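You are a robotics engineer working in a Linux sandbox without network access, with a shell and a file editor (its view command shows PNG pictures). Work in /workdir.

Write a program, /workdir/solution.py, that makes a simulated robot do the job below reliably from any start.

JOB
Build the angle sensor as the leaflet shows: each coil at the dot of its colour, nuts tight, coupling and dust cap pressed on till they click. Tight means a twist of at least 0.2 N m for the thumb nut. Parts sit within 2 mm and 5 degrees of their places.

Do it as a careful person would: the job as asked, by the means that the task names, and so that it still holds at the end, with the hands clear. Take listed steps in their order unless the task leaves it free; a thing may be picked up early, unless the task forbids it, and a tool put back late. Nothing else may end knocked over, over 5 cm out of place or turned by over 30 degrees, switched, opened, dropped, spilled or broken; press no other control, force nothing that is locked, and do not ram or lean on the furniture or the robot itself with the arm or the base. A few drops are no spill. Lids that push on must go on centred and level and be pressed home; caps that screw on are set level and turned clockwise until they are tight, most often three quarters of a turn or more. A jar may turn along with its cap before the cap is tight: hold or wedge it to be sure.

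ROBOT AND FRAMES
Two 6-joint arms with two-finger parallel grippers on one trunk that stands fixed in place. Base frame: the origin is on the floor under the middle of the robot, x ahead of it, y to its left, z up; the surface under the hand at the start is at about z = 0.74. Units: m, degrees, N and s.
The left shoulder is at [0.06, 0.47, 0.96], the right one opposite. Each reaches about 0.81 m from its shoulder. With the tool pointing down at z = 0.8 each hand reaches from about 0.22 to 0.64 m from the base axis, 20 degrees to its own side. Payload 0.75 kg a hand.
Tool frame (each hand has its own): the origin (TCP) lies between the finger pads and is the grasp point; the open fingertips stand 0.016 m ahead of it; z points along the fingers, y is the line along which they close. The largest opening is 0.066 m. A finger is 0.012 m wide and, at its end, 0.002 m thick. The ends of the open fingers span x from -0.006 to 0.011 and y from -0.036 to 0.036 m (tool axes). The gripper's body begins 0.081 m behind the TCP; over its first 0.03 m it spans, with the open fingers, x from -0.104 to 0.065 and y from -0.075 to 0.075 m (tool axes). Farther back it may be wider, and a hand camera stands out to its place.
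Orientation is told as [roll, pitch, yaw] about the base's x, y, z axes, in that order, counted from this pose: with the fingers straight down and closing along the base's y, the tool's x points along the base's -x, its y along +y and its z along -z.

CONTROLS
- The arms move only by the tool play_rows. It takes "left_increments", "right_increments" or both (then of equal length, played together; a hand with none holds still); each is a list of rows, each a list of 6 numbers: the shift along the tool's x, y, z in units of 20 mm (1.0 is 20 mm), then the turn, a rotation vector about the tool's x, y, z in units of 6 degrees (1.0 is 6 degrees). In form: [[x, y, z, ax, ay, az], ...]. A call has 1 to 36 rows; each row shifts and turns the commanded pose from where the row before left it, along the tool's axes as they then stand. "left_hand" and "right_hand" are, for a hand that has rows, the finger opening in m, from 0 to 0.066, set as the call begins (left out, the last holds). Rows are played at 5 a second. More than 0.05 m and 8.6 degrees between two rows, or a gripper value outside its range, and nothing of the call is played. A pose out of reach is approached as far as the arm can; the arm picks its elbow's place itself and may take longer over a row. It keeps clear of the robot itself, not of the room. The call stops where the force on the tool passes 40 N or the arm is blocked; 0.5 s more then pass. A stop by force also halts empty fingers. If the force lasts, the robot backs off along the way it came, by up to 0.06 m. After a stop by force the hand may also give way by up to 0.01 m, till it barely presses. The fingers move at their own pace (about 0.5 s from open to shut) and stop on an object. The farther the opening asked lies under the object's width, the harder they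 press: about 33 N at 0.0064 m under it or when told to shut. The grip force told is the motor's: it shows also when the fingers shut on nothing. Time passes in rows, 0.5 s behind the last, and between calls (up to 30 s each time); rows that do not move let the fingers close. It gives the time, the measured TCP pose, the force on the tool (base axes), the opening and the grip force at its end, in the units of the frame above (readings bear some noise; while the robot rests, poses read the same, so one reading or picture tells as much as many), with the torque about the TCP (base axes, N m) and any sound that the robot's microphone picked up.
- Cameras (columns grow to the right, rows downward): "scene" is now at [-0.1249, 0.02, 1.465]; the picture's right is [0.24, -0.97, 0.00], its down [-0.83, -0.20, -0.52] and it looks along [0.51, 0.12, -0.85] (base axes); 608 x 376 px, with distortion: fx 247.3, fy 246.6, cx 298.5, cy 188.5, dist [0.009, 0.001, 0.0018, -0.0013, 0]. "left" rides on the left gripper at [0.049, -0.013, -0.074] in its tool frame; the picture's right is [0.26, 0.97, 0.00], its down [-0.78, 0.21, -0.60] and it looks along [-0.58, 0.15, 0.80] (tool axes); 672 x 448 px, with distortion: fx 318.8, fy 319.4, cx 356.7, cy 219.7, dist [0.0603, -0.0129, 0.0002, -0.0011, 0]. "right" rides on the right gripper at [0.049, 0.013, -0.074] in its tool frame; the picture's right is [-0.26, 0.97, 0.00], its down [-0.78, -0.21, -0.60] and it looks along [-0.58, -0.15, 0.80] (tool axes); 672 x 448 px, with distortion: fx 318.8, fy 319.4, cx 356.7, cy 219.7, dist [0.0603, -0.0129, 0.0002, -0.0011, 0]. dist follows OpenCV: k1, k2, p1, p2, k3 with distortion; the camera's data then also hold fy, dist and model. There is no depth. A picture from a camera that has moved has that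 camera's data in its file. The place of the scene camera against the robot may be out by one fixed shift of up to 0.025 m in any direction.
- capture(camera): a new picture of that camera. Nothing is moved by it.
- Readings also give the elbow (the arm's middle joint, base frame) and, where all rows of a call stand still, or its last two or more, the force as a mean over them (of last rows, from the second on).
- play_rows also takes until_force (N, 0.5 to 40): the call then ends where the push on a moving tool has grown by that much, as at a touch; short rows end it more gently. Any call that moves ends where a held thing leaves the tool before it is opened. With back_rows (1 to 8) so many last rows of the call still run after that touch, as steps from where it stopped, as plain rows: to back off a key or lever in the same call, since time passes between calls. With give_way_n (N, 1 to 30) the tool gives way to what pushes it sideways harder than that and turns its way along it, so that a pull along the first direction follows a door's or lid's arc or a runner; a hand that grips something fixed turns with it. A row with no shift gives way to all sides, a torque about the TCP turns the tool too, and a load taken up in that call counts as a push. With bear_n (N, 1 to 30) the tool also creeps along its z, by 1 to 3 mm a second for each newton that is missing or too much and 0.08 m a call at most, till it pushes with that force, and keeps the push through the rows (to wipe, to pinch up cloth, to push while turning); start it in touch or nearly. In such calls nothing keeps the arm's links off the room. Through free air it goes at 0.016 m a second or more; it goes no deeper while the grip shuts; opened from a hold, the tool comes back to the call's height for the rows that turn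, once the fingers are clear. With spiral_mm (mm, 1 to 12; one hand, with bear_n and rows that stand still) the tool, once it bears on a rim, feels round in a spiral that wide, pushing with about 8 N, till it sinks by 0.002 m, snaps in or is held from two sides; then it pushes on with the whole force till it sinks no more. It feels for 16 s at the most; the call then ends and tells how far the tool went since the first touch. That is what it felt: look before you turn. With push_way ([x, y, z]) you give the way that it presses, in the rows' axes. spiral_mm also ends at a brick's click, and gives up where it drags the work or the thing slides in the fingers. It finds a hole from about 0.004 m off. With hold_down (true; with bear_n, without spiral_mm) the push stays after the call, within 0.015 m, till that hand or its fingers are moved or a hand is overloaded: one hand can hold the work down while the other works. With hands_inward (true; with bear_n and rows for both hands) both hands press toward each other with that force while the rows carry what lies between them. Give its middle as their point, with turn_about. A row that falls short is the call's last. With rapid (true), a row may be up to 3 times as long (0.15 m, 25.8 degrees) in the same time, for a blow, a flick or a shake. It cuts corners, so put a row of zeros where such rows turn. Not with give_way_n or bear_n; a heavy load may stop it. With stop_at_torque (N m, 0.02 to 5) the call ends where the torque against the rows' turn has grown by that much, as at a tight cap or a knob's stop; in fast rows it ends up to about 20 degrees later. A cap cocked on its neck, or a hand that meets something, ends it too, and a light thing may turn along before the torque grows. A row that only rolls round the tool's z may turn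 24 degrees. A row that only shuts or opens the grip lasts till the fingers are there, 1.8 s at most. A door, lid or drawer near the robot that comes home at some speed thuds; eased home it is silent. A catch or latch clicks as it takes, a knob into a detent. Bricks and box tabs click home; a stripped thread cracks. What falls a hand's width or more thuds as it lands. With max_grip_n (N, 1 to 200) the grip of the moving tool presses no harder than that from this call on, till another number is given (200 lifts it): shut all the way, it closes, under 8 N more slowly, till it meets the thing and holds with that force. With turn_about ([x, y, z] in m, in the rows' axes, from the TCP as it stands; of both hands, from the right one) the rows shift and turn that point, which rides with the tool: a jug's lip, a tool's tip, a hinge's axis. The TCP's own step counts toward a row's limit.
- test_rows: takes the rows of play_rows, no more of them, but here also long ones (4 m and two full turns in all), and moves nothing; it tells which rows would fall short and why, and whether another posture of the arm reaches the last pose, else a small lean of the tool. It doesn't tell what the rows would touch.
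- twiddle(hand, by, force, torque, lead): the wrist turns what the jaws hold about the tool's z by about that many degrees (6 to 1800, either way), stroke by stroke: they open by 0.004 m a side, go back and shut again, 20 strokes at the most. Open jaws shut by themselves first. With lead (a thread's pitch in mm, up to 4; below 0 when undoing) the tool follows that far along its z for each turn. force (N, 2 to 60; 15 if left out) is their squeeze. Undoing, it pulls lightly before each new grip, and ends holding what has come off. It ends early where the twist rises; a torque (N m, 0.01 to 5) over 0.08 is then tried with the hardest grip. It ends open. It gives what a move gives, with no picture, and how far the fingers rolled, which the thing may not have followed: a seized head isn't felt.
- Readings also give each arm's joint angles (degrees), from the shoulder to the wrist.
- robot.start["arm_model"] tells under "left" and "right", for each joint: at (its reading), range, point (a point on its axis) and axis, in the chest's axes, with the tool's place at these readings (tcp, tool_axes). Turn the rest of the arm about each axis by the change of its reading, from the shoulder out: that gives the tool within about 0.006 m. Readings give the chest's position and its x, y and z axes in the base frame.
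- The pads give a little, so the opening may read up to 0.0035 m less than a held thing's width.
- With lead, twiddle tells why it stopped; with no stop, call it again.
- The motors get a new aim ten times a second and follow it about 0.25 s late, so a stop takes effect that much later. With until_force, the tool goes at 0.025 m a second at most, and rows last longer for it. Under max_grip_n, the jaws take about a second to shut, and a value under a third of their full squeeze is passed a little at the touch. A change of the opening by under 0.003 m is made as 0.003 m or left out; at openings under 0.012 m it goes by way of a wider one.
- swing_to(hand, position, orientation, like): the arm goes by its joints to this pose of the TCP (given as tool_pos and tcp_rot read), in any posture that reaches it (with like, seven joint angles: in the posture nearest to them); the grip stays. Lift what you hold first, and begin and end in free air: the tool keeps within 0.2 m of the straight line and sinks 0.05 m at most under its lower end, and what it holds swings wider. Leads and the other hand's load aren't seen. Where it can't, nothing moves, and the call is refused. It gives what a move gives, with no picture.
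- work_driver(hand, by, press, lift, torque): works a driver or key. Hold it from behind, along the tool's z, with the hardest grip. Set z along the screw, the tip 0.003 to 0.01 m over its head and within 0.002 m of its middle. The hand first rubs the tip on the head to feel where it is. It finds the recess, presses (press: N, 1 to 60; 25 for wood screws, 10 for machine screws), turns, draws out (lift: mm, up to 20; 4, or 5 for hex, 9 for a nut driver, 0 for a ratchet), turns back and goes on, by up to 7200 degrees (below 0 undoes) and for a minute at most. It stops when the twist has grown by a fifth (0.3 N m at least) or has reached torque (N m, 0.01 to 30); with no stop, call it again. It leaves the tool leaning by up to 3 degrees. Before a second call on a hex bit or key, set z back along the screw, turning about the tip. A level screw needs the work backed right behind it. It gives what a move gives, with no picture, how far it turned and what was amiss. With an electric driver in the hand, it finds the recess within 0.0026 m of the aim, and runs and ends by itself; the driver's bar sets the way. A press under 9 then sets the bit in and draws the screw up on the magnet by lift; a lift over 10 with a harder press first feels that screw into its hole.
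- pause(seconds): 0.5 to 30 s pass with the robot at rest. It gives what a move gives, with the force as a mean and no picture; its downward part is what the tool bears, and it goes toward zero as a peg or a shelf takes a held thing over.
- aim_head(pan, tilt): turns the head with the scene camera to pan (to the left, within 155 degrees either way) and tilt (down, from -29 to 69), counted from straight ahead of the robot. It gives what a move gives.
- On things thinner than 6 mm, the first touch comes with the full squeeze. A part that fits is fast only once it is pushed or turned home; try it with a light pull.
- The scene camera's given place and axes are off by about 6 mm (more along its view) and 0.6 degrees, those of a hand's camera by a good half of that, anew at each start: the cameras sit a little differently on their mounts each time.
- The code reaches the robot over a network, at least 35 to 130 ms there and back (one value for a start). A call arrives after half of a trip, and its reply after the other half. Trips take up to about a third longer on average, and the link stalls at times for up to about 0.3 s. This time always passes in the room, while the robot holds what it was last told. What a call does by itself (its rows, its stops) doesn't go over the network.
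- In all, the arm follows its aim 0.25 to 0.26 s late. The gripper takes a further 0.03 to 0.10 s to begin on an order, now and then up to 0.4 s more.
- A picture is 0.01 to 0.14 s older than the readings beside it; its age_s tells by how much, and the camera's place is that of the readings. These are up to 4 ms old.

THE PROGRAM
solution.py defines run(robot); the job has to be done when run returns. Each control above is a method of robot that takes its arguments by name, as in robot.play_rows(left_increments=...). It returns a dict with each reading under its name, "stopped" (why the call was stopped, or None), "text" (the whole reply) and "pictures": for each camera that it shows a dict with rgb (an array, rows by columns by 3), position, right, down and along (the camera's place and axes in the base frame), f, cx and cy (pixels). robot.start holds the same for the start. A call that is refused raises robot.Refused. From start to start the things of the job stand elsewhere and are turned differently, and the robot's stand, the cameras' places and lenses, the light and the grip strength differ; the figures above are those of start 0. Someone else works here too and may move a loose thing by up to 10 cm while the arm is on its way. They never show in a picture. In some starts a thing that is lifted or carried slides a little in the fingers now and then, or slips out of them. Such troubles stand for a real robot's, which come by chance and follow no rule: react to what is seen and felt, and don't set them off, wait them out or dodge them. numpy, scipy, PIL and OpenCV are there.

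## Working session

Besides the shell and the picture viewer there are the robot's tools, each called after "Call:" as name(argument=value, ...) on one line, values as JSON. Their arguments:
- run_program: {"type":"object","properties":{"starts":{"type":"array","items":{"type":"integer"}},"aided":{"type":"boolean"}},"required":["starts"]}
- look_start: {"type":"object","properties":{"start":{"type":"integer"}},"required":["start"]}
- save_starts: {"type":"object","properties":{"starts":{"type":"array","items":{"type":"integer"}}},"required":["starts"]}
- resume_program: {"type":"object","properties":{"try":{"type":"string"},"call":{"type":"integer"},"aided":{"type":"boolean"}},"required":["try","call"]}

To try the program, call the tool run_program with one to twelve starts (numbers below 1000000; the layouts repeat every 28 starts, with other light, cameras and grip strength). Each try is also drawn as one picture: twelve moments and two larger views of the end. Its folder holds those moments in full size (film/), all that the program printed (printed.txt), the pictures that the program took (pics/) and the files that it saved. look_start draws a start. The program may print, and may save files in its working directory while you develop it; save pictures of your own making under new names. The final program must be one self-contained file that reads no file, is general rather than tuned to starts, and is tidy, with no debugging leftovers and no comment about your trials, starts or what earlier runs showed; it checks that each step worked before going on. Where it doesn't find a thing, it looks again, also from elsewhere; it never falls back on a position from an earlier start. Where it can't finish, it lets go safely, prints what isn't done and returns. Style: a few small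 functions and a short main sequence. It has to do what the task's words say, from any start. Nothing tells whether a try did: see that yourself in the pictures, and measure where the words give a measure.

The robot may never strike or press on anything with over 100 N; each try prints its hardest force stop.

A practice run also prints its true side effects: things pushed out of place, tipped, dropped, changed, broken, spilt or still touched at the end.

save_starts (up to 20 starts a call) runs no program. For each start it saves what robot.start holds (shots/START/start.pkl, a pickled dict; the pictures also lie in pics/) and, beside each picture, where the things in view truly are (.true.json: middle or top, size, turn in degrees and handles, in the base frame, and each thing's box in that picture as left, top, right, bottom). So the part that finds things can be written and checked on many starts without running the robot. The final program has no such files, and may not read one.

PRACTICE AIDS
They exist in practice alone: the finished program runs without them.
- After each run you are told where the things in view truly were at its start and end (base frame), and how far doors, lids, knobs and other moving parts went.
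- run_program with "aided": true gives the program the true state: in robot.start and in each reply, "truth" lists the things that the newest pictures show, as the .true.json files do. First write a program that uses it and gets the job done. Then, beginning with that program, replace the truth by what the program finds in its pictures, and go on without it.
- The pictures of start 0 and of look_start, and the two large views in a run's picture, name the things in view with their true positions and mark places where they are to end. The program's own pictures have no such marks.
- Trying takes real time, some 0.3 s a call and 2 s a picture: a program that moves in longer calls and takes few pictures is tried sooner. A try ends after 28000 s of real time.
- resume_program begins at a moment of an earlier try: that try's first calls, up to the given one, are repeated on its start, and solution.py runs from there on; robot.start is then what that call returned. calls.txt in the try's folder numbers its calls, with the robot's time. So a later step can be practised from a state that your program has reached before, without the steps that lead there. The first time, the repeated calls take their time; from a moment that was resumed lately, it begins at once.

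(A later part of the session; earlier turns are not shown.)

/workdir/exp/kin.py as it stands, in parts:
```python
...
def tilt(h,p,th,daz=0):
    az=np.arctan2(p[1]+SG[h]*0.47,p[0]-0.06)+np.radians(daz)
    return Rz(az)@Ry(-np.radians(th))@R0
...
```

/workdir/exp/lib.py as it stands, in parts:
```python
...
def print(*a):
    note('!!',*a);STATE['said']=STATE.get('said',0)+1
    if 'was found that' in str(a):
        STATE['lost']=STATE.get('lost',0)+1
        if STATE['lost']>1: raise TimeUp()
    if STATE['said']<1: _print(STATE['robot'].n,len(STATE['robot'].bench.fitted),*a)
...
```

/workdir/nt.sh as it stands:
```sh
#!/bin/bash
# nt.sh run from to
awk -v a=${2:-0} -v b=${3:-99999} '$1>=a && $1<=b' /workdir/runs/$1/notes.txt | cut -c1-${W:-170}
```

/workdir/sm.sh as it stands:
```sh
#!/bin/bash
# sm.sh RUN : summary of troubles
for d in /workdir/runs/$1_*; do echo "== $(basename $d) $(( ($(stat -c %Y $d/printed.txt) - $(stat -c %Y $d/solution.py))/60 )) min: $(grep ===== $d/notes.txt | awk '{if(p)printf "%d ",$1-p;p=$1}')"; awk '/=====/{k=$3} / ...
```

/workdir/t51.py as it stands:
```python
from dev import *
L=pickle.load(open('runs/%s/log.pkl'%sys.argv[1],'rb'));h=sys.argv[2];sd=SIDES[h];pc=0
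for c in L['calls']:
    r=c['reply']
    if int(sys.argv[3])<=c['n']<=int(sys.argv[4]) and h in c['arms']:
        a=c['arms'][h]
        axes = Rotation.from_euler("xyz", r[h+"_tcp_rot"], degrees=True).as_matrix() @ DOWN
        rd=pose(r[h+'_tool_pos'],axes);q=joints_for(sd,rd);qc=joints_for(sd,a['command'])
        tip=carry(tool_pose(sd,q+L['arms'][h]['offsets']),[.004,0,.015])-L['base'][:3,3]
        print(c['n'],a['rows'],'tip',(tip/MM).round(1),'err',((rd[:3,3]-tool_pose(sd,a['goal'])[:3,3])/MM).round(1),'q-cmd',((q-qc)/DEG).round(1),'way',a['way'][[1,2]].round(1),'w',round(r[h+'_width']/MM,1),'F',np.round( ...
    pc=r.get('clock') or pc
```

Call:
run_program(starts=[56,73,74,75,76,77,78,79,80,81], aided=true)

```text
start 56: the program ran to its end; ended at 1310 s after 761 calls; force stops 0; side effects: none; picture: runs/057_start56/film.png
truly, at the start (base frame, m): coil middle [0.328, 0.26, 0.759], turned 67.0 degrees; coil middle [0.262, 0.367, 0.753], turned -124.0 degrees; coil middle [0.266, 0.177, 0.759], turned -90.0 degrees; coil middle [0.418, 0.148, 0.753], turned 80.0 degrees; coil middle [0.247, 0.225, 0.753], turned 107.0 degrees; coil middle [0.317, 0.411, 0.753], turned -1.0 degrees; ball bearing middle [0.517, -0.137, 0.745], turned -89.0 degrees; ball bearing middle [0.573, -0.11, 0.745], turned 113.0 degrees; magnet shaft middle [0.578, 0.025, 0.779], turned -77.0 degrees; spacer middle [0.544, 0.114, 0.759], turned -112.0 degrees; spacer middle [0.472, -0.169, 0.759], turned 136.0 degrees; spacer middle [0.611, 0.326, 0.759], turned 155.0 degrees; round circuit board middle [0.302, -0.295, 0.763], turned -155.0 degrees; end plate middle [0.491, -0.318, 0.751], turned 96.0 degrees; thumb nut middle [0.273, 0.083, 0.747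], turned -62.0 degrees; thumb nut middle [0.241, 0.006, 0.747], turned -85.0 degrees
truly, at the end (base frame, m): ball bearing middle [0.42, 0.0, 0.821], turned 137.0 degrees; spacer middle [0.39, -0.053, 0.779], turned -128.0 degrees; spacer middle [0.39, 0.051, 0.779], turned 102.0 degrees; round circuit board middle [0.42, 0.0, 0.811], turned -90.0 degrees; end plate middle [0.42, 0.0, 0.81], turned -90.0 degrees; thumb nut middle [0.48, 0.0, 0.818], turned -121.0 degrees; thumb nut middle [0.39, -0.052, 0.818], turned 34.0 degrees; thumb nut middle [0.39, 0.052, 0.818], turned 17.0 degrees; shaft coupling middle [0.42, 0.0, 0.838], turned -145.0 degrees; dust cap middle [0.375, 0.0, 0.821], turned 58.0 degrees
fitted 19 cpu 99 rss [337, 254]

start 73: the program ran to its end; ended at 1206 s after 792 calls; force stops 0; side effects: none; picture: runs/057_start73/film.png
truly, at the start (base frame, m): coil middle [0.395, 0.325, 0.752], turned 84.0 degrees; coil middle [0.329, 0.29, 0.759], turned -167.0 degrees; coil middle [0.253, 0.238, 0.756], turned 107.0 degrees; coil middle [0.287, 0.169, 0.753], turned -170.0 degrees; coil middle [0.223, 0.349, 0.753], turned 14.0 degrees; coil middle [0.302, 0.424, 0.753], turned 65.0 degrees; ball bearing middle [0.437, 0.218, 0.745], turned 99.0 degrees; ball bearing middle [0.549, -0.051, 0.745], turned -133.0 degrees; magnet shaft middle [0.469, 0.421, 0.779], turned -5.0 degrees; spacer middle [0.581, 0.197, 0.759], turned 179.0 degrees; spacer middle [0.561, 0.053, 0.759], turned -9.0 degrees; spacer middle [0.598, 0.411, 0.759], turned -148.0 degrees; round circuit board middle [0.322, -0.241, 0.763], turned 138.0 degrees; end plate middle [0.53, -0.269, 0.751], turned 106.0 degrees; thumb nut middle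 [0.239, 0.166, 0.747], turned -149.0 degrees; thumb nut middle [0.278, 0.095, 0.747], turned 64.0 degrees
truly, at the end (base frame, m): ball bearing middle [0.42, 0.05, 0.821], turned 29.0 degrees; spacer middle [0.39, -0.002, 0.779], turned 144.0 degrees; spacer middle [0.39, 0.102, 0.779], turned -33.0 degrees; round circuit board middle [0.42, 0.05, 0.811], turned -90.0 degrees; end plate middle [0.42, 0.05, 0.81], turned -90.0 degrees; thumb nut middle [0.39, -0.002, 0.818], turned 142.0 degrees; thumb nut middle [0.48, 0.05, 0.818], turned 4.0 degrees; thumb nut middle [0.39, 0.102, 0.818], turned 166.0 degrees; shaft coupling middle [0.42, 0.05, 0.838], turned -112.0 degrees; dust cap middle [0.375, 0.05, 0.821], turned -106.0 degrees
fitted 19 cpu 90 rss [352, 268]

start 74: the program ran to its end; ended at 1458 s after 919 calls; force stops 0; side effects: none; picture: runs/057_start74/film.png
truly, at the start (base frame, m): coil middle [0.453, 0.312, 0.753], turned -48.0 degrees; coil middle [0.308, 0.457, 0.753], turned 79.0 degrees; coil middle [0.29, 0.231, 0.753], turned -114.0 degrees; coil middle [0.493, 0.258, 0.753], turned -91.0 degrees; coil middle [0.365, 0.252, 0.759], turned -88.0 degrees; coil middle [0.409, 0.392, 0.756], turned 73.0 degrees; ball bearing middle [0.599, 0.161, 0.745], turned -88.0 degrees; ball bearing middle [0.478, 0.195, 0.745], turned -12.0 degrees; magnet shaft middle [0.329, 0.171, 0.779], turned -114.0 degrees; spacer middle [0.605, 0.387, 0.759], turned -5.0 degrees; spacer middle [0.624, -0.02, 0.759], turned -109.0 degrees; spacer middle [0.568, -0.114, 0.759], turned 109.0 degrees; round circuit board middle [0.358, -0.335, 0.759], turned -79.0 degrees; end plate middle [0.59, -0.313, 0.751], turned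 106.0 degrees; thumb nut middle [0.279, 0.083, 0.747], turned 106.0 degrees; thumb nut middle [0.329, 0.11, 0.747], turned 22.0 degrees
truly, at the end (base frame, m): coil middle [0.435, 0.07, 0.773], turned 146.0 degrees; coil middle [0.47, 0.01, 0.773], turned -34.0 degrees; coil middle [0.436, 0.03, 0.773], turned -58.0 degrees; ball bearing middle [0.47, 0.05, 0.82], turned -93.0 degrees; magnet shaft middle [0.47, 0.05, 0.8], turned -53.0 degrees; spacer middle [0.44, 0.102, 0.779], turned -90.0 degrees; spacer middle [0.44, -0.002, 0.779], turned 129.0 degrees; round circuit board middle [0.47, 0.05, 0.811], turned -90.0 degrees; end plate middle [0.47, 0.05, 0.81], turned -90.0 degrees; thumb nut middle [0.53, 0.05, 0.818], turned 79.0 degrees; thumb nut middle [0.47, 0.243, 0.753], turned -59.0 degrees; thumb nut middle [0.44, -0.002, 0.818], turned 122.0 degrees; shaft coupling middle [0.33, -0.04, 0.748], turned 8.0 degrees; dust cap middle [0.337, -0.17, 0.747], turned -12.0 degrees; angle sensor housing middle [0.47, 0.05, 0.785], turned -90.0 degrees
TIME UP
fitted 16 cpu 103 rss [347, 262]

start 75: the program ran to its end; ended at 1215 s after 777 calls; force stops 0; side effects: none; picture: runs/057_start75/film.png
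truly, at the start (base frame, m): coil middle [0.469, 0.339, 0.759], turned 124.0 degrees; coil middle [0.421, 0.33, 0.759], turned -106.0 degrees; coil middle [0.354, 0.19, 0.753], turned 176.0 degrees; coil middle [0.562, 0.283, 0.753], turned -87.0 degrees; coil middle [0.335, 0.271, 0.753], turned 166.0 degrees; coil middle [0.414, 0.375, 0.759], turned -101.0 degrees; ball bearing middle [0.632, 0.446, 0.745], turned 74.0 degrees; ball bearing middle [0.418, -0.078, 0.745], turned 82.0 degrees; magnet shaft middle [0.58, 0.518, 0.779], turned -88.0 degrees; spacer middle [0.616, 0.33, 0.765], turned -49.0 degrees; spacer middle [0.527, 0.245, 0.759], turned 63.0 degrees; spacer middle [0.522, 0.469, 0.759], turned 4.0 degrees; round circuit board middle [0.406, -0.223, 0.763], turned -165.0 degrees; end plate middle [0.696, -0.127, 0.751], turned -104.0 degrees; thumb nut middle [0.387, 0.124, 0.747], turned 129.0 degrees; thumb nut middle [0.358, 0.062, 0.747], turned 137.0 degrees
truly, at the end (base frame, m): coil middle [0.485, 0.12, 0.773], turned -95.0 degrees; coil middle [0.485, 0.08, 0.773], turned -110.0 degrees; ball bearing middle [0.52, 0.1, 0.821], turned 109.0 degrees; spacer middle [0.49, 0.152, 0.779], turned -74.0 degrees; spacer middle [0.49, 0.048, 0.779], turned -171.0 degrees; round circuit board middle [0.52, 0.1, 0.811], turned -90.0 degrees; end plate middle [0.52, 0.1, 0.81], turned -90.0 degrees; thumb nut middle [0.49, 0.048, 0.818], turned 25.0 degrees; thumb nut middle [0.49, 0.152, 0.818], turned -134.0 degrees; thumb nut middle [0.58, 0.1, 0.818], turned 90.0 degrees; shaft coupling middle [0.52, 0.1, 0.838], turned -145.0 degrees; dust cap middle [0.475, 0.1, 0.821], turned 160.0 degrees
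fitted 19 cpu 103 rss [336, 255]

start 76: the program ran to its end; ended at 1341 s after 830 calls; force stops 0; side effects: none; picture: runs/057_start76/film.png
truly, at the start (base frame, m): coil middle [0.326, 0.268, 0.759], turned -23.0 degrees; coil middle [0.355, 0.495, 0.753], turned 2.0 degrees; coil middle [0.249, 0.234, 0.756], turned 26.0 degrees; coil middle [0.301, 0.194, 0.756], turned -150.0 degrees; coil middle [0.243, 0.323, 0.753], turned -168.0 degrees; coil middle [0.404, 0.39, 0.753], turned 48.0 degrees; ball bearing middle [0.493, -0.105, 0.745], turned 142.0 degrees; ball bearing middle [0.356, -0.353, 0.745], turned -68.0 degrees; magnet shaft middle [0.484, 0.429, 0.779], turned 39.0 degrees; spacer middle [0.433, 0.206, 0.759], turned 171.0 degrees; spacer middle [0.466, 0.195, 0.759], turned -146.0 degrees; spacer middle [0.292, -0.039, 0.759], turned -159.0 degrees; round circuit board middle [0.301, -0.244, 0.763], turned 146.0 degrees; end plate middle [0.523, -0.315, 0.751], turned -80.0 degrees; thumb nut middle [0.279, 0.146, 0.747], turned -120.0 degrees; thumb nut middle [0.234, -0.051, 0.747], turned 79.0 degrees
truly, at the end (base frame, m): ball bearing middle [0.419, 0.05, 0.82], turned 60.0 degrees; round circuit board middle [0.42, 0.05, 0.811], turned -90.0 degrees; end plate middle [0.42, 0.05, 0.81], turned -90.0 degrees; thumb nut middle [0.39, 0.102, 0.818], turned 109.0 degrees; thumb nut middle [0.48, 0.05, 0.818], turned -56.0 degrees; thumb nut middle [0.39, -0.002, 0.818], turned 97.0 degrees; shaft coupling middle [0.419, 0.05, 0.838], turned 157.0 degrees; dust cap middle [0.375, 0.05, 0.821], turned 122.0 degrees
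fitted 19 cpu 105 rss [351, 270]

start 77: the program ran to its end; ended at 894 s after 543 calls; force stops 0; side effects: none; picture: runs/057_start77/film.png
truly, at the start (base frame, m): coil middle [0.331, 0.346, 0.759], turned -87.0 degrees; coil middle [0.257, 0.515, 0.753], turned 6.0 degrees; coil middle [0.25, 0.227, 0.753], turned -42.0 degrees; coil middle [0.323, 0.297, 0.759], turned 39.0 degrees; coil middle [0.263, 0.385, 0.759], turned 8.0 degrees; coil middle [0.445, 0.298, 0.753], turned -18.0 degrees; ball bearing middle [0.475, 0.504, 0.745], turned -5.0 degrees; ball bearing middle [0.432, -0.216, 0.745], turned 177.0 degrees; magnet shaft middle [0.534, 0.48, 0.779], turned 2.0 degrees; spacer middle [0.521, 0.324, 0.765], turned -18.0 degrees; spacer middle [0.329, 0.229, 0.746], turned 171.0 degrees; spacer middle [0.402, 0.329, 0.746], turned 90.0 degrees; round circuit board middle [0.337, -0.295, 0.759], turned 161.0 degrees; end plate middle [0.609, -0.19, 0.751], turned 31.0 degrees; thumb nut middle [0.251, 0.144, 0.747], turned 58.0 degrees; thumb nut middle [0.281, 0.06, 0.747], turned -94.0 degrees
truly, at the end (base frame, m): coil middle [0.42, 0.14, 0.773], turned -119.0 degrees; coil middle [0.385, 0.119, 0.773], turned 27.0 degrees; coil middle [0.385, 0.079, 0.773], turned -53.0 degrees; coil middle [0.42, 0.06, 0.773], turned 121.0 degrees; coil middle [0.455, 0.08, 0.773], turned -141.0 degrees; coil middle [0.455, 0.12, 0.773], turned -24.0 degrees; ball bearing middle [0.42, 0.1, 0.765], turned -149.0 degrees; ball bearing middle [0.432, -0.216, 0.745], turned 177.0 degrees; magnet shaft middle [0.42, 0.1, 0.8], turned -102.0 degrees; spacer middle [0.48, 0.1, 0.779], turned -22.0 degrees; spacer middle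 [0.391, 0.048, 0.817], turned -14.0 degrees; spacer middle [0.391, 0.048, 0.779], turned -7.0 degrees; round circuit board middle [0.337, -0.295, 0.759], turned 161.0 degrees; end plate middle [0.609, -0.19, 0.751], turned 31.0 degrees; thumb nut middle [0.251, 0.144, 0.747], turned 58.0 degrees; thumb nut middle [0.281, 0.06, 0.747], turned -94.0 degrees
FAILED 9 spacer
fitted 9 cpu 97 rss [335, 248]

start 78: the program ran to its end; ended at 1207 s after 722 calls; force stops 0; side effects: none; picture: runs/057_start78/film.png
truly, at the start (base frame, m): coil middle [0.383, 0.386, 0.759], turned -83.0 degrees; coil middle [0.434, 0.534, 0.753], turned -75.0 degrees; coil middle [0.34, 0.288, 0.759], turned -90.0 degrees; coil middle [0.435, 0.309, 0.756], turned -74.0 degrees; coil middle [0.384, 0.322, 0.759], turned 27.0 degrees; coil middle [0.407, 0.458, 0.752], turned 174.0 degrees; ball bearing middle [0.631, 0.461, 0.745], turned -32.0 degrees; ball bearing middle [0.458, -0.291, 0.745], turned -98.0 degrees; magnet shaft middle [0.51, 0.27, 0.779], turned 10.0 degrees; spacer middle [0.345, 0.188, 0.759], turned 93.0 degrees; spacer middle [0.597, 0.118, 0.759], turned -95.0 degrees; spacer middle [0.48, -0.077, 0.759], turned -56.0 degrees; round circuit board middle [0.367, -0.236, 0.764], turned 4.0 degrees; end plate middle [0.646, -0.191, 0.751], turned -170.0 degrees; thumb nut middle [0.396, 0.247, 0.747], turned -71.0 degrees; thumb nut middle [0.298, 0.073, 0.747], turned 122.0 degrees
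truly, at the end (base frame, m): ball bearing middle [0.469, 0.1, 0.821], turned 90.0 degrees; spacer middle [0.44, 0.048, 0.779], turned -121.0 degrees; round circuit board middle [0.469, 0.1, 0.811], turned -90.0 degrees; end plate middle [0.47, 0.1, 0.81], turned -90.0 degrees; thumb nut middle [0.53, 0.1, 0.818], turned 122.0 degrees; thumb nut middle [0.44, 0.048, 0.818], turned 19.0 degrees; thumb nut middle [0.44, 0.152, 0.818], turned -87.0 degrees; shaft coupling middle [0.469, 0.1, 0.838], turned 23.0 degrees; dust cap middle [0.424, 0.1, 0.821], turned -76.0 degrees
fitted 19 cpu 90 rss [341, 257]

start 79: the program ran to its end; ended at 1275 s after 803 calls; force stops 1, the hardest at 42 N; side effects: none; picture: runs/057_start79/film.png
truly, at the start (base frame, m): coil middle [0.499, 0.324, 0.752], turned 85.0 degrees; coil middle [0.444, 0.487, 0.753], turned -151.0 degrees; coil middle [0.354, 0.184, 0.753], turned 54.0 degrees; coil middle [0.43, 0.254, 0.759], turned 165.0 degrees; coil middle [0.366, 0.236, 0.759], turned 169.0 degrees; coil middle [0.403, 0.338, 0.759], turned 144.0 degrees; ball bearing middle [0.532, 0.374, 0.745], turned -35.0 degrees; ball bearing middle [0.342, -0.128, 0.745], turned 175.0 degrees; magnet shaft middle [0.451, 0.185, 0.779], turned 52.0 degrees; spacer middle [0.669, 0.303, 0.746], turned 93.0 degrees; spacer middle [0.66, 0.089, 0.759], turned -48.0 degrees; spacer middle [0.543, 0.195, 0.759], turned -16.0 degrees; round circuit board middle [0.39, -0.286, 0.763], turned 110.0 degrees; end plate middle [0.685, -0.29, 0.751], turned -37.0 degrees; thumb nut middle [0.337, 0.089, 0.747], turned -82.0 degrees; thumb nut middle [0.329, -0.045, 0.747], turned -28.0 degrees
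truly, at the end (base frame, m): ball bearing middle [0.52, 0.05, 0.821], turned 180.0 degrees; round circuit board middle [0.52, 0.049, 0.811], turned -90.0 degrees; end plate middle [0.52, 0.049, 0.81], turned -90.0 degrees; thumb nut middle [0.49, 0.102, 0.818], turned -175.0 degrees; thumb nut middle [0.49, -0.002, 0.818], turned 54.0 degrees; thumb nut middle [0.58, 0.05, 0.818], turned -77.0 degrees; shaft coupling middle [0.52, 0.049, 0.838], turned -76.0 degrees; dust cap middle [0.475, 0.049, 0.821], turned -110.0 degrees
fitted 19 cpu 78 rss [331, 237]

start 80: the program ran to its end; ended at 1331 s after 784 calls; force stops 0; side effects: none; picture: runs/057_start80/film.png
truly, at the start (base frame, m): coil middle [0.309, 0.303, 0.759], turned -107.0 degrees; coil middle [0.305, 0.48, 0.753], turned -128.0 degrees; coil middle [0.25, 0.207, 0.756], turned -32.0 degrees; coil middle [0.333, 0.224, 0.759], turned -151.0 degrees; coil middle [0.247, 0.342, 0.753], turned 100.0 degrees; coil middle [0.458, 0.4, 0.753], turned 158.0 degrees; ball bearing middle [0.542, 0.143, 0.745], turned 105.0 degrees; ball bearing middle [0.294, -0.145, 0.745], turned -27.0 degrees; magnet shaft middle [0.259, 0.084, 0.779], turned 77.0 degrees; spacer middle [0.288, 0.435, 0.759], turned 88.0 degrees; spacer middle [0.478, 0.197, 0.759], turned 134.0 degrees; spacer middle [0.507, 0.413, 0.759], turned -5.0 degrees; round circuit board middle [0.347, -0.315, 0.76], turned 105.0 degrees; end plate middle [0.613, -0.24, 0.751], turned -50.0 degrees; thumb nut middle [0.241, 0.157, 0.747], turned 136.0 degrees; thumb nut middle [0.296, 0.01, 0.747], turned -154.0 degrees
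truly, at the end (base frame, m): ball bearing middle [0.42, 0.05, 0.821], turned -108.0 degrees; magnet shaft middle [0.42, 0.05, 0.8], turned -174.0 degrees; spacer middle [0.39, -0.002, 0.779], turned 36.0 degrees; spacer middle [0.389, 0.102, 0.779], turned 150.0 degrees; round circuit board middle [0.42, 0.05, 0.811], turned -90.0 degrees; end plate middle [0.42, 0.05, 0.81], turned -90.0 degrees; thumb nut middle [0.39, 0.102, 0.818], turned -63.0 degrees; thumb nut middle [0.39, -0.002, 0.818], turned -49.0 degrees; thumb nut middle [0.48, 0.05, 0.818], turned 120.0 degrees; shaft coupling middle [0.42, 0.05, 0.838], turned -39.0 degrees; dust cap middle [0.375, 0.05, 0.821], turned -157.0 degrees
fitted 19 cpu 130 rss [353, 264]

start 81: the program ran to its end; ended at 1076 s after 665 calls; force stops 1, the hardest at 41 N; side effects: as nut2 is still touched; picture: runs/057_start81/film.png
truly, at the start (base frame, m): coil middle [0.322, 0.316, 0.759], turned -57.0 degrees; coil middle [0.264, 0.345, 0.759], turned -177.0 degrees; coil middle [0.238, 0.174, 0.753], turned -106.0 degrees; coil middle [0.305, 0.238, 0.759], turned -97.0 degrees; coil middle [0.263, 0.3, 0.759], turned -79.0 degrees; coil middle [0.325, 0.434, 0.753], turned 80.0 degrees; ball bearing middle [0.569, 0.019, 0.745], turned 145.0 degrees; ball bearing middle [0.265, -0.117, 0.745], turned -87.0 degrees; magnet shaft middle [0.397, 0.347, 0.779], turned 108.0 degrees; spacer middle [0.602, 0.285, 0.759], turned -61.0 degrees; spacer middle [0.582, 0.246, 0.759], turned 31.0 degrees; spacer middle [0.436, 0.219, 0.759], turned -76.0 degrees; round circuit board middle [0.317, -0.217, 0.763], turned -49.0 degrees; end plate middle [0.515, -0.163, 0.751], turned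 0.0 degrees; thumb nut middle [0.236, 0.088, 0.747], turned -126.0 degrees; thumb nut middle [0.298, 0.079, 0.747], turned 166.0 degrees
truly, at the end (base frame, m): coil middle [0.386, 0.03, 0.773], turned -169.0 degrees; ball bearing middle [0.42, 0.05, 0.821], turned 179.0 degrees; magnet shaft middle [0.42, 0.05, 0.8], turned 119.0 degrees; spacer middle [0.39, -0.002, 0.779], turned 7.0 degrees; spacer middle [0.48, 0.05, 0.779], turned -167.0 degrees; round circuit board middle [0.42, 0.05, 0.811], turned -90.0 degrees; end plate middle [0.42, 0.05, 0.811], turned -90.0 degrees; thumb nut middle [0.236, 0.088, 0.747], turned -126.0 degrees; thumb nut middle [0.48, 0.05, 0.818], turned -65.0 degrees; thumb nut middle [0.281, -0.017, 0.813], turned 144.0 degrees; shaft coupling middle [0.284, -0.054, 0.748], turned 132.0 degrees; dust cap middle [0.396, -0.094, 0.747], turned 133.0 degrees; angle sensor housing middle [0.42, 0.05, 0.785], turned -90.0 degrees; leaflet middle [0.725, 0.005, 0.873], turned -86.0 degrees
FAILED 15 thumb nut
fitted 15 cpu 114 rss [335, 248]
```

```bash
cd /workdir; ./sm.sh 057; grep -c TRACE runs/057*/notes.txt | tr '\n' ' '
```

```text
== 057_start56 53 min: 33 24 23 23 23 20 21 23 25 27 23 28 27 40 93 85 81 28 
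== 057_start73 47 min: 42 26 24 24 23 24 27 32 26 21 28 37 29 42 103 62 69 28 
    764 1x 18:  something is in the way of the fingers
== 057_start74 46 min: 53 25 23 23 23 25 24 22 27 22 30 32 30 42 138 79 
    100 1x 0:  the part slipped out of the fingers
    500 2x 14:  the part slipped out of the fingers
    830 2x 16:  no thumb nut was found that can be taken
== 057_start75 51 min: 37 24 23 25 27 21 21 21 21 27 22 31 29 45 109 79 80 25 
    168 1x 2:  BASE MOVED
    372 1x 11:  BASE MOVED
    429 1x 13:  BASE MOVED
== 057_start76 52 min: 67 27 27 21 24 42 41 23 28 51 24 33 28 38 84 63 62 21 
    267 1x 5:  the fingers did not close on the red coil
    310 1x 6:  the part slipped out of the fingers
    418 1x 9:  The spacer is not in its seat yet.
== 057_start77 21 min: 39 26 24 20 23 31 20 28 21 
    343 8x 9:  The spacer is not in its seat yet.
== 057_start78 47 min: 38 23 21 20 28 21 20 20 25 21 21 33 27 68 74 58 63 25 
== 057_start79 53 min: 40 24 22 26 25 24 21 20 23 22 46 27 31 47 107 92 64 32 
== 057_start80 49 min: 36 25 27 24 22 20 22 23 25 22 21 32 32 49 108 84 71 25 
    484 1x 14:  the fingers did not close on the thumb nut
== 057_start81 40 min: 41 26 24 25 27 27 20 25 25 26 25 29 28 44 81 
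    624 11x 15:  the thumb nut does not show between the fingers
runs/057_start56/notes.txt:0 runs/057_start73/notes.txt:0 runs/057_start74/notes.txt:0 runs/057_start75/notes.txt:0 runs/057_start76/notes.txt:0 runs/057_start77/notes.txt:0 runs/057_start78/notes.txt:0 runs/057_start79/notes.txt:0 runs/057_start80/notes.txt:0 runs/057_start81/notes.txt:0 
```

```bash
cd /workdir && ./nt.sh 057_start81 610 640 | grep -v "travel 1 1" | cut -c1-170; python show.py s1 057_start81 $(grep -E "loose|held" runs/057_start81/notes.txt | awk '$1>610 && $1<632{print $1}' | head -4)
```

```text
610 held 0.61 73 [3.0,-0.1,1.0,0.2,-1.9,0.0]
610 sensor 0.66 362 [-0.1,1.1,0.0,-0.2,-0.2,0.1]
610   true-mine [92.9,55.1,-13.5] tilt 0 1.9
615  peck 4 [0.4,-0.8] -0.0 dz 2.2
616  peck 4 [-0.6,-0.3] 0.0 dz 2.1
617  peck 4 [0.1,-0.7] 0.0 dz 2.0
618  peck 4 [-13.9,-4.2] -0.0 dz -12.3
619  stroke 140 [1.5,-14.7,-7.9] tq 0.07 
620 STOP stopped in row 15 (right hand): the force on the tool passed its limit at 41 N (the readings are from after th
624 held 0.23 59 [-5.0,-0.4,-1.3,0.0,-24.0,-0.3]
624 !! Trying again: the thumb nut does not show between the fingers
629 held 0.07 71 [-0.3,-0.0,-0.2,0.1,-0.2,0.0]
629 !! Trying again: the thumb nut does not show between the fingers
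633 held 0.1 72 [0.2,0.1,-0.9,-0.0,1.0,-0.0]
633 !! Trying again: the thumb nut does not show between the fingers
637 held 0.07 71 [-0.6,-0.1,0.0,0.1,-0.7,0.0]
637 !! Trying again: the thumb nut does not show between the fingers
```

View /workdir/v/a.png

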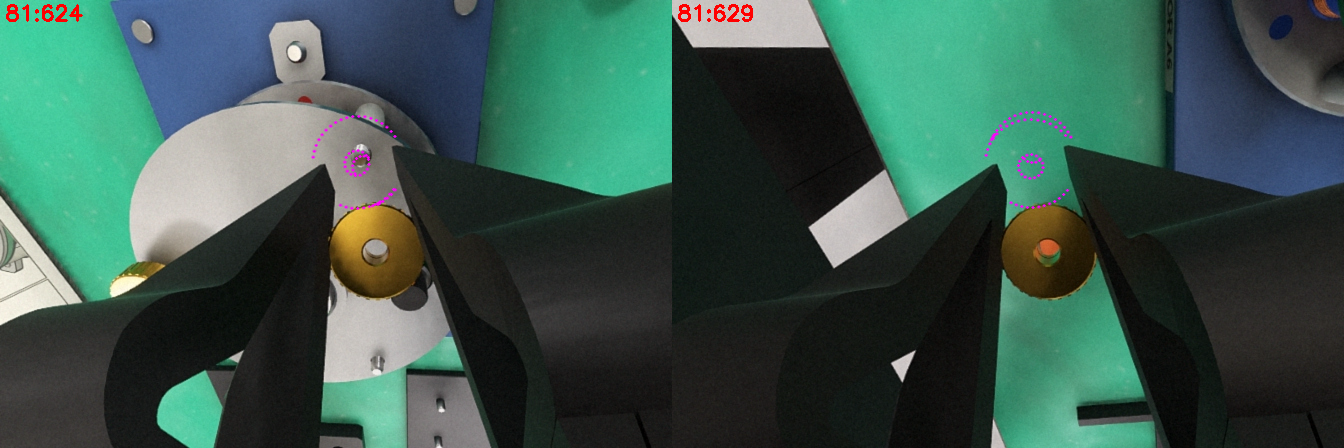

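```bash
cd /workdir && ./nt.sh 057_start81 535 620 | grep -v "travel 1 1" | cut -c1-130; python t51.py 057_start81 right 606 624 | cut -c1-140;  python show.py s2 c340 057_start81 $(grep -E "held" runs/057_start81/notes.txt | awk '$1>540 && $1<620{print $1}' | head -8)
```

```text
535  stroke 1776 [0.2,0.5,-1.7] tq 0.07 (0.819,-134.0,0)
536   back [-0.2,-0.4,-1.4] (0.819,-135.0,0)
538  stroke 1928 [-0.1,0.1,-1.5] tq 0.03 (0.819,75.0,0)
539   back [0.5,-0.0,-1.2] (0.819,75.0,0)
541  stroke 1944 [0.5,-0.5,-1.0] tq 0.05 (0.819,59.0,0)
542  stroke 1956 [0.4,-0.3,-1.0] tq 0.06 (0.819,48.0,0)
543  stroke 1968 [0.3,-0.4,-1.1] tq 0.07 (0.819,36.0,0)
544  stroke 1980 [0.1,-0.7,-1.0] tq 0.03 (0.819,24.0,0)
545  stroke 1992 [0.1,-0.4,-1.1] tq 0.09 (0.819,12.0,0)
546  stroke 2004 [-0.1,-0.7,-1.0] tq 0.03 (0.819,1.0,0)
547  stroke 2016 [-0.0,-0.6,-1.1] tq 0.04 (0.819,-11.0,0)
548  stroke 2028 [-0.2,-0.5,-1.1] tq 0.11 (0.819,-23.0,0)
549  stroke 2040 [-0.6,-0.4,-0.6] tq 0.11 (0.819,-35.0,0)
550  stroke 2052 [-0.4,-0.6,-1.0] tq 0.19 (0.818,-46.0,0)
551  stroke 2064 [-0.6,-0.5,-1.1] tq 0.28 (0.818,-56.0,0)
552  stroke 2076 [-0.6,-0.6,-1.0] tq 0.44 (0.818,-65.0,0)
557 sensor 0.67 532 [-0.2,0.4,-0.6,-0.1,-0.2,-0.0]
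557 SEATED? 0.64 94 [-0.3,-0.5,0.3,0.0,0.0,-0.0] free 0.71 94 [-0.4,-0.8,0.6,-2.8,-2.5,-98.3] true [0.4,0.6,-0.6] 0
557 ===== 15 thumb nut t 901 cpu 105 rss [335,245]
557 route thumb nut 1 right 0.16 5.0 0.03 0.13424689
560 loose 0.69 0 [-0.1,1.2,-1.8,2.1,0.7,-0.1]
565 gripped 24.8 [0.4,0.2,-0.3] q3 75.63
567 held 0.68 68 [-0.1,-0.1,-0.6,-0.7,-0.7,0.1]
567 arc [-100.0,140.0]
570 held 0.66 68 [-0.6,0.0,0.9,0.1,-1.7,0.0]
570 sensor 0.51 421 [-0.1,0.1,0.6,-0.2,-0.1,-0.1]
570   true-mine [90.7,50.8,-12.4] tilt 0 1.7
573  peck 0 [0.3,0.1] 0.0 dz -1.0
574  stroke 140 [-0.4,0.7,3.8] tq 0.08 
578 held 0.68 67 [-1.3,0.3,1.1,0.1,-3.8,0.0]
578 sensor 0.67 410 [-0.0,0.9,-0.1,-0.1,-0.2,0.2]
578   true-mine [90.4,49.9,-16.5] tilt 0 4.0
580  peck 1 [-1.8,-0.4] 0.0 dz 1.0
581  peck 1 [-0.5,0.4] -0.0 dz -0.0
582  peck 1 [-0.7,-0.2] 0.0 dz 0.2
583  peck 1 [-1.0,0.1] 0.0 dz 0.2
584  stroke 140 [-0.3,0.1,5.4] tq 0.1 
589 held 0.66 70 [-0.9,-0.0,0.4,0.3,-2.8,0.0]
589 sensor 0.68 405 [-0.2,1.0,-0.0,-0.2,-0.3,0.1]
589   true-mine [91.1,51.6,-11.5] tilt 0 2.7
592  peck 2 [-0.3,0.1] -0.0 dz 0.4
593  peck 2 [-0.3,0.1] -0.0 dz 0.4
594  peck 2 [-0.5,0.3] -0.0 dz 0.3
595  peck 2 [-0.2,2.1] -0.0 dz 1.4
596  stroke 140 [-3.8,1.0,6.8] tq 0.09 
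600 held 0.7 70 [-0.2,-0.0,-0.6,0.2,-2.3,0.0]
600 sensor 0.67 399 [-0.2,1.2,0.1,-0.2,-0.3,0.1]
600   true-mine [91.2,52.1,-14.2] tilt 0 2.0
602  peck 3 [1.5,0.2] 0.0 dz 0.9
603  peck 3 [1.6,0.2] 0.0 dz 0.9
604  peck 3 [3.3,0.2] 0.0 dz 1.3
605  peck 3 [3.2,0.3] 0.0 dz 1.4
606  stroke 140 [2.8,-2.6,6.6] tq 0.12 
610 held 0.61 73 [3.0,-0.1,1.0,0.2,-1.9,0.0]
610 sensor 0.66 362 [-0.1,1.1,0.0,-0.2,-0.2,0.1]
610   true-mine [92.9,55.1,-13.5] tilt 0 1.9
615  peck 4 [0.4,-0.8] -0.0 dz 2.2
616  peck 4 [-0.6,-0.3] 0.0 dz 2.1
617  peck 4 [0.1,-0.7] 0.0 dz 2.0
618  peck 4 [-13.9,-4.2] -0.0 dz -12.3
619  stroke 140 [1.5,-14.7,-7.9] tq 0.07 
620 STOP stopped in row 15 (right hand): the force on the tool passed its limit at 41 N (the readings are from after th
606 20 tip [-29.2 -52.4  67. ] err [ 4.9 -1.7  6.3] q-cmd [-0.2  2.2 -0.7 -0.3  0.8 -0.7] way [-1.  1.] w 24.1 F [ 9 10  2] dt 4.6 {} 
607 3 tip [-28.8 -51.8  69.8] err [ 0.3  0.5 -3.1] q-cmd [ 0.3  2.4  1.5 -0.2 -0.9  0. ] way [-1. -1.] w 24.1 F [ -4  -4 -14] dt 1.2 {} 
608 20 tip [-31.4 -48.7  71.9] err [-0.6  2.2 -0.9] q-cmd [ 0.   3.  -0.8 -0.   0.3  0.3] way [-1.  1.] w 24.1 F [10 15 -2] dt 4.5 {} 
609 1 tip [-33.1 -50.9  73.2] err [-2.2 -0.1  0.5] q-cmd [ 0.3  1.7  1.5  0.2 -0.6 -0.1] way [-1.  1.] w 24.1 F [ 9 16 -2] dt 0.8 {} 
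611 2 tip [-30.5 -51.8  69. ] err [ 1.  -4.  -2.5] q-cmd [-0.5  0.3  1.4  0.2 -0.3 -0.2] way [ 1. -1.] w 24.1 F [ -7 -11   0] dt 1.1 {} 
612 1 tip [-29.4 -49.8  68.8] err [ 2.  -2.  -2.6] q-cmd [-0.4  1.7 -1.4  0.1  1.  -0.2] way [ 1. -1.] w 24.1 F [6 8 6] dt 0.7 {} 
613 1 tip [-31.  -47.7  68.9] err [ 0.2 -0.  -2.4] q-cmd [-0.2  1.9  1.7 -0.2 -1.1 -0. ] way [-1.  1.] w 24.2 F [11 16 -3] dt 0.8 {} 
614 1 tip [-30.9 -47.7  68.7] err [ 0.3 -0.  -2.6] q-cmd [ 0.1  0.   1.8 -0.2 -1.3  0.2] way [ 1. -1.] w 24.1 F [2 5 3] dt 0.7 {} 
615 7 tip [-30.4 -47.3  68.5] err [0.  0.3 6. ] q-cmd [ 0.2  1.1 -3.3 -0.1  1.7  0. ] way [1. 1.] w 24.2 F [-5 -7 10] dt 2.0 {} 
616 7 tip [-31.1 -48.2  68.4] err [-1.1 -0.9  5.9] q-cmd [ 0.3 -1.2  0.3 -0.1 -0.7 -0.1] way [1. 1.] w 24.2 F [ 4  8 15] dt 1.9 {} 
617 7 tip [-30.6 -47.5  68.3] err [-1.4 -1.1  5.7] q-cmd [ 0.3  0.  -4.7 -0.3  0.8 -0.3] way [1. 1.] w 24.2 F [-1 -2 16] dt 2.0 {} 
618 7 tip [-29.1 -61.5  53.8] err [  0.4 -14.9  -9.6] q-cmd [-0.4  0.2 -3.9 -0.6  1.1 -0.3] way [1. 1.] w 22.6 F [-3 -9 10] dt 1.9 {} 
619 21 tip [-29.5 -61.7  52.8] err [-8.1 -8.   3.7] q-cmd [   5.4   13.4  -22.1  -14.9   20.8 -133.2] way [-1.  1.] w 22.6 F [14 17 30] dt 0
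620 20 tip [-13.2 -47.4  55.6] err [ 9.1  7.9 -0.9] q-cmd [  1.4 -16.5  30.9  -5.4 -32.1 -92.8] way [ 1. -1.] w 20.6 F [ -6 -10   0] dt 3.4 
621 36 tip [-18.6 -43.2  54.5] err [  8.6  -5.  -16.7] q-cmd [  -1.1  -14.7   37.2   -0.9  -35.  -131.6] way [-1.  1.] w 20.5 F [ 4  8 -3] d
622 3 tip [-20.2 -45.7  54.2] err [  7.2  -7.4 -17. ] q-cmd [  -1.2  -14.9   37.5   -0.8  -34.5 -131.9] way [-1.  1.] w 20.5 F [ 6  9 -3] dt
623 20 tip [-31.6 -50.2  64.5] err [-1.1 -2.5 -8.4] q-cmd [  0.8  -5.5  13.4  -1.8 -10.    1.1] way [ 1. -1.] w 20.2 F [ -8 -13   0] dt 4.6 
```

View /workdir/v/a.png

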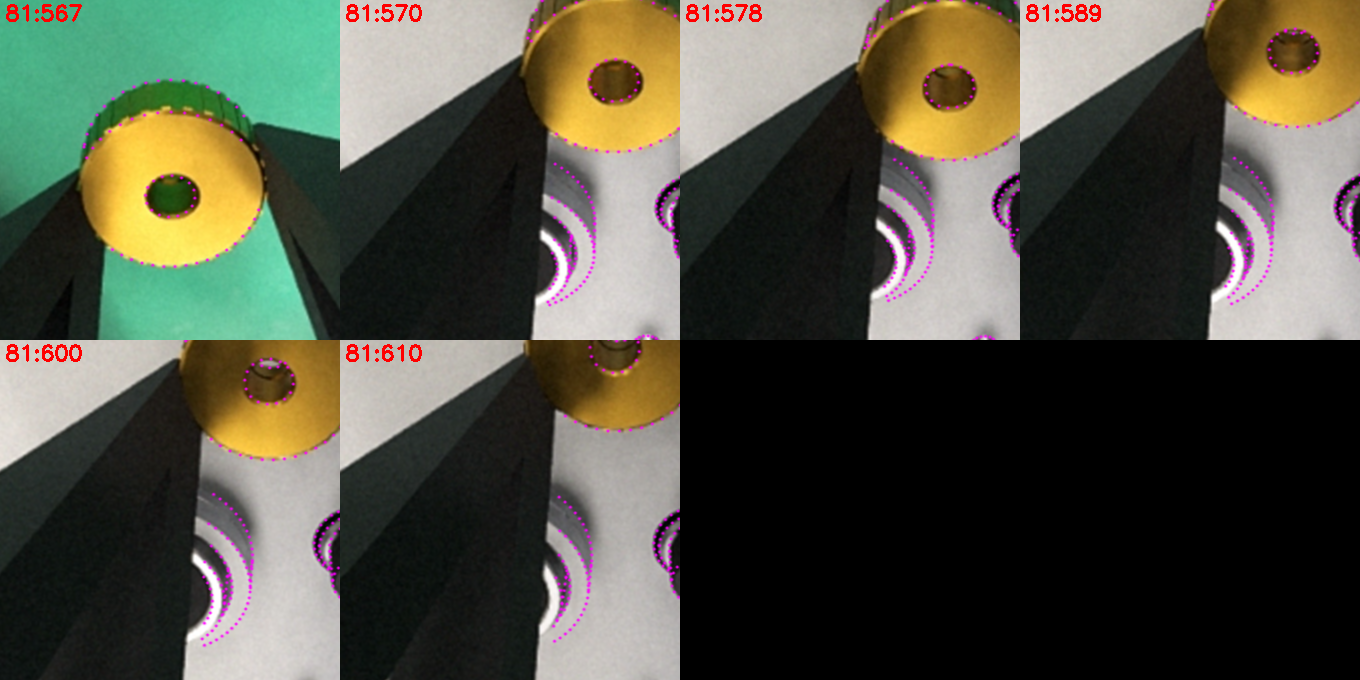

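```bash
cd /workdir && cat > t66.py <<'E'
import glob,re,sys
for f in sorted(glob.glob('runs/%s_*/notes.txt'%sys.argv[1])):
    out=[];cur=None;last=None
    for l in open(f):
        w=l.split()
        if w[1]=='route' and 'nut' in l: tilt=w[7];arm=w[5][0]
        if w[1]=='arc': cur=[f'{w[0]} {arm}{tilt[:-2]}'];out.append(cur);last=None
        elif cur is not None and w[1]=='peck': last=f'{w[3]}{w[-1]}'
        elif cur is not None and w[1]=='stroke' and last: cur.append(last+'>%.1f'%(eval(w[3])[2]-5.4));last=None
        elif cur is not None and w[1]=='!!': cur.append('!'+w[-4]);cur=None
        elif w[1]=='=====': cur=None
    for c in out: print(f[5:-10].replace('start',''),*c)
E
python t66.py '05[037]'
```

```text
050_2 473 l20 [0.4,0.1]-0.3>-0.6
050_2 571 r10 [0.1,-0.0]0.5>0.2
050_2 653 l5 [0.3,0.3]-0.2>-0.5
050_3 527 r40 [0.9,-0.3]-1.0>-1.0
050_3 657 l10 [-0.4,0.2]-0.1>-0.1
050_3 753 r15 [0.4,0.2]0.2>-0.1
050_5 530 l10 [0.4,0.1]-0.1>-0.6
050_5 611 r5 [0.3,0.0]0.5>0.0
050_5 674 l0 [-0.2,0.4]3.6>3.6
050_6 553 l20 [-0.2,-0.4]-0.2>-0.7 [-0.3,-0.2]0.0>0.0 [0.8,2.5]0.5>0.8
050_6 673 l10 [-2.3,-0.5]1.5>1.0 !out
050_6 789 l10 [1.0,-0.8]1.5>1.1
050_8 506 l10 [0.2,-0.0]-0.9>-1.4
050_8 580 r5 [0.2,-0.0]-0.7>-1.1
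050_8 637 l0 [-0.1,0.4]-0.1>-0.7
050_9 579 l5 [0.3,0.3]0.5>0.2
050_9 653 r0 [0.4,0.3]0.3>-0.1
050_9 730 l15 [0.9,0.5]-0.4>-0.8
053_10 499 l20 [-0.4,0.1]-0.4>-0.6
053_10 603 l15 [-0.1,-0.1]-0.1>-0.2
053_10 679 l0 [0.0,-0.1]0.7>0.2
053_11 445 l5 [0.1,0.5]-0.1>-0.9
053_11 503 l0 [0.2,-0.1]0.1>-0.5
053_11 612 l0 [0.4,-0.1]-0.9>-1.0
053_12 523 l20 [-1.2,0.3]0.6>0.7 [-1.0,0.7]0.2>0.1 [-1.0,0.4]-0.6>-0.3
053_12 641 r10 [0.1,-0.3]-0.7>-1.0
053_12 746 l0 [-0.4,0.1]2.5>2.1
053_13 538 r40 [-0.0,0.5]1.2>0.5
053_13 675 l10 [0.4,-0.0]0.3>0.2
053_13 760 r10 [-0.3,0.0]1.1>0.7
053_14 524 l25 [0.2,0.1]0.3>0.1
053_14 621 l15 [-0.4,-0.1]0.4>-0.1
053_14 705 l5 [0.3,-0.3]-0.7>-1.0
053_26 588 l15 [0.0,0.3]0.2>0.1
053_26 677 l5 [-0.2,-0.3]0.9>0.6
053_26 736 l0 [-0.3,0.2]0.6>0.2
053_27 483 l35 [0.9,0.3]-0.0>0.2
053_27 596 r20 [0.1,-0.1]-0.4>-0.6
053_27 694 l5 [0.1,-0.1]1.5>1.0
053_43 534 l5 [-0.9,-0.1]-0.4>-0.6
053_43 602 l0 [-0.0,-0.4]-0.2>-0.5
053_43 661 l5 [0.0,-0.6]2.0>1.5
057_56 458 l20 [1.1,0.1]-0.0>-0.5
057_56 557 l0 [-0.6,-0.0]1.6>1.4
057_56 644 r0 [-1.6,0.7]0.1>-0.5
057_73 508 l10 [-1.2,-2.4]1.7>0.7 [-1.0,0.3]1.4>1.6 [-0.4,0.7]0.9>0.2
057_73 604 l5 [0.3,-0.1]-0.6>-1.1
057_73 671 l0 [-0.1,0.3]0.2>-0.4
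057_74 535 l20 [-0.3,-0.0]1.1>1.3 [-1.4,0.7]-0.8>-1.0
057_74 642 r15 [-0.1,0.1]0.7>-0.1
057_75 466 l20 [-0.4,-0.1]-0.1>-0.1
057_75 578 l10 [-0.3,-0.4]-0.6>-0.9
057_75 660 l0 [-0.3,-0.1]0.1>-0.3
057_76 577 l15 [0.3,-0.0]0.7>0.4
057_76 660 r5 [-0.9,-0.5]-0.4>-0.6
057_76 722 l5 [0.0,-0.2]1.1>0.6
057_78 481 l15 [0.4,-0.2]0.2>-0.3
057_78 554 l5 [-0.1,-0.4]0.3>-0.3
057_78 615 l5 [-0.2,-0.0]-0.0>-0.6
057_79 494 l35 [0.3,0.3]0.3>0.1
057_79 599 r20 [-0.3,-0.0]1.5>0.8
057_79 694 l5 [-0.2,0.1]1.3>0.5
057_80 514 l10 [0.4,-0.2]2.8>2.5
057_80 603 r5 [0.2,0.3]0.3>0.0
057_80 675 l0 [-0.2,0.3]1.9>1.6
057_81 488 l15 [-1.6,-0.6]1.8>1.2
057_81 567 r5 [0.3,0.1]-1.0>-1.6 [-1.0,0.1]0.2>0.0 [-0.2,2.1]1.4>1.4 [3.2,0.3]1.4>1.2 [-13.9,-4.2]-12.3>-13.3 !show
```

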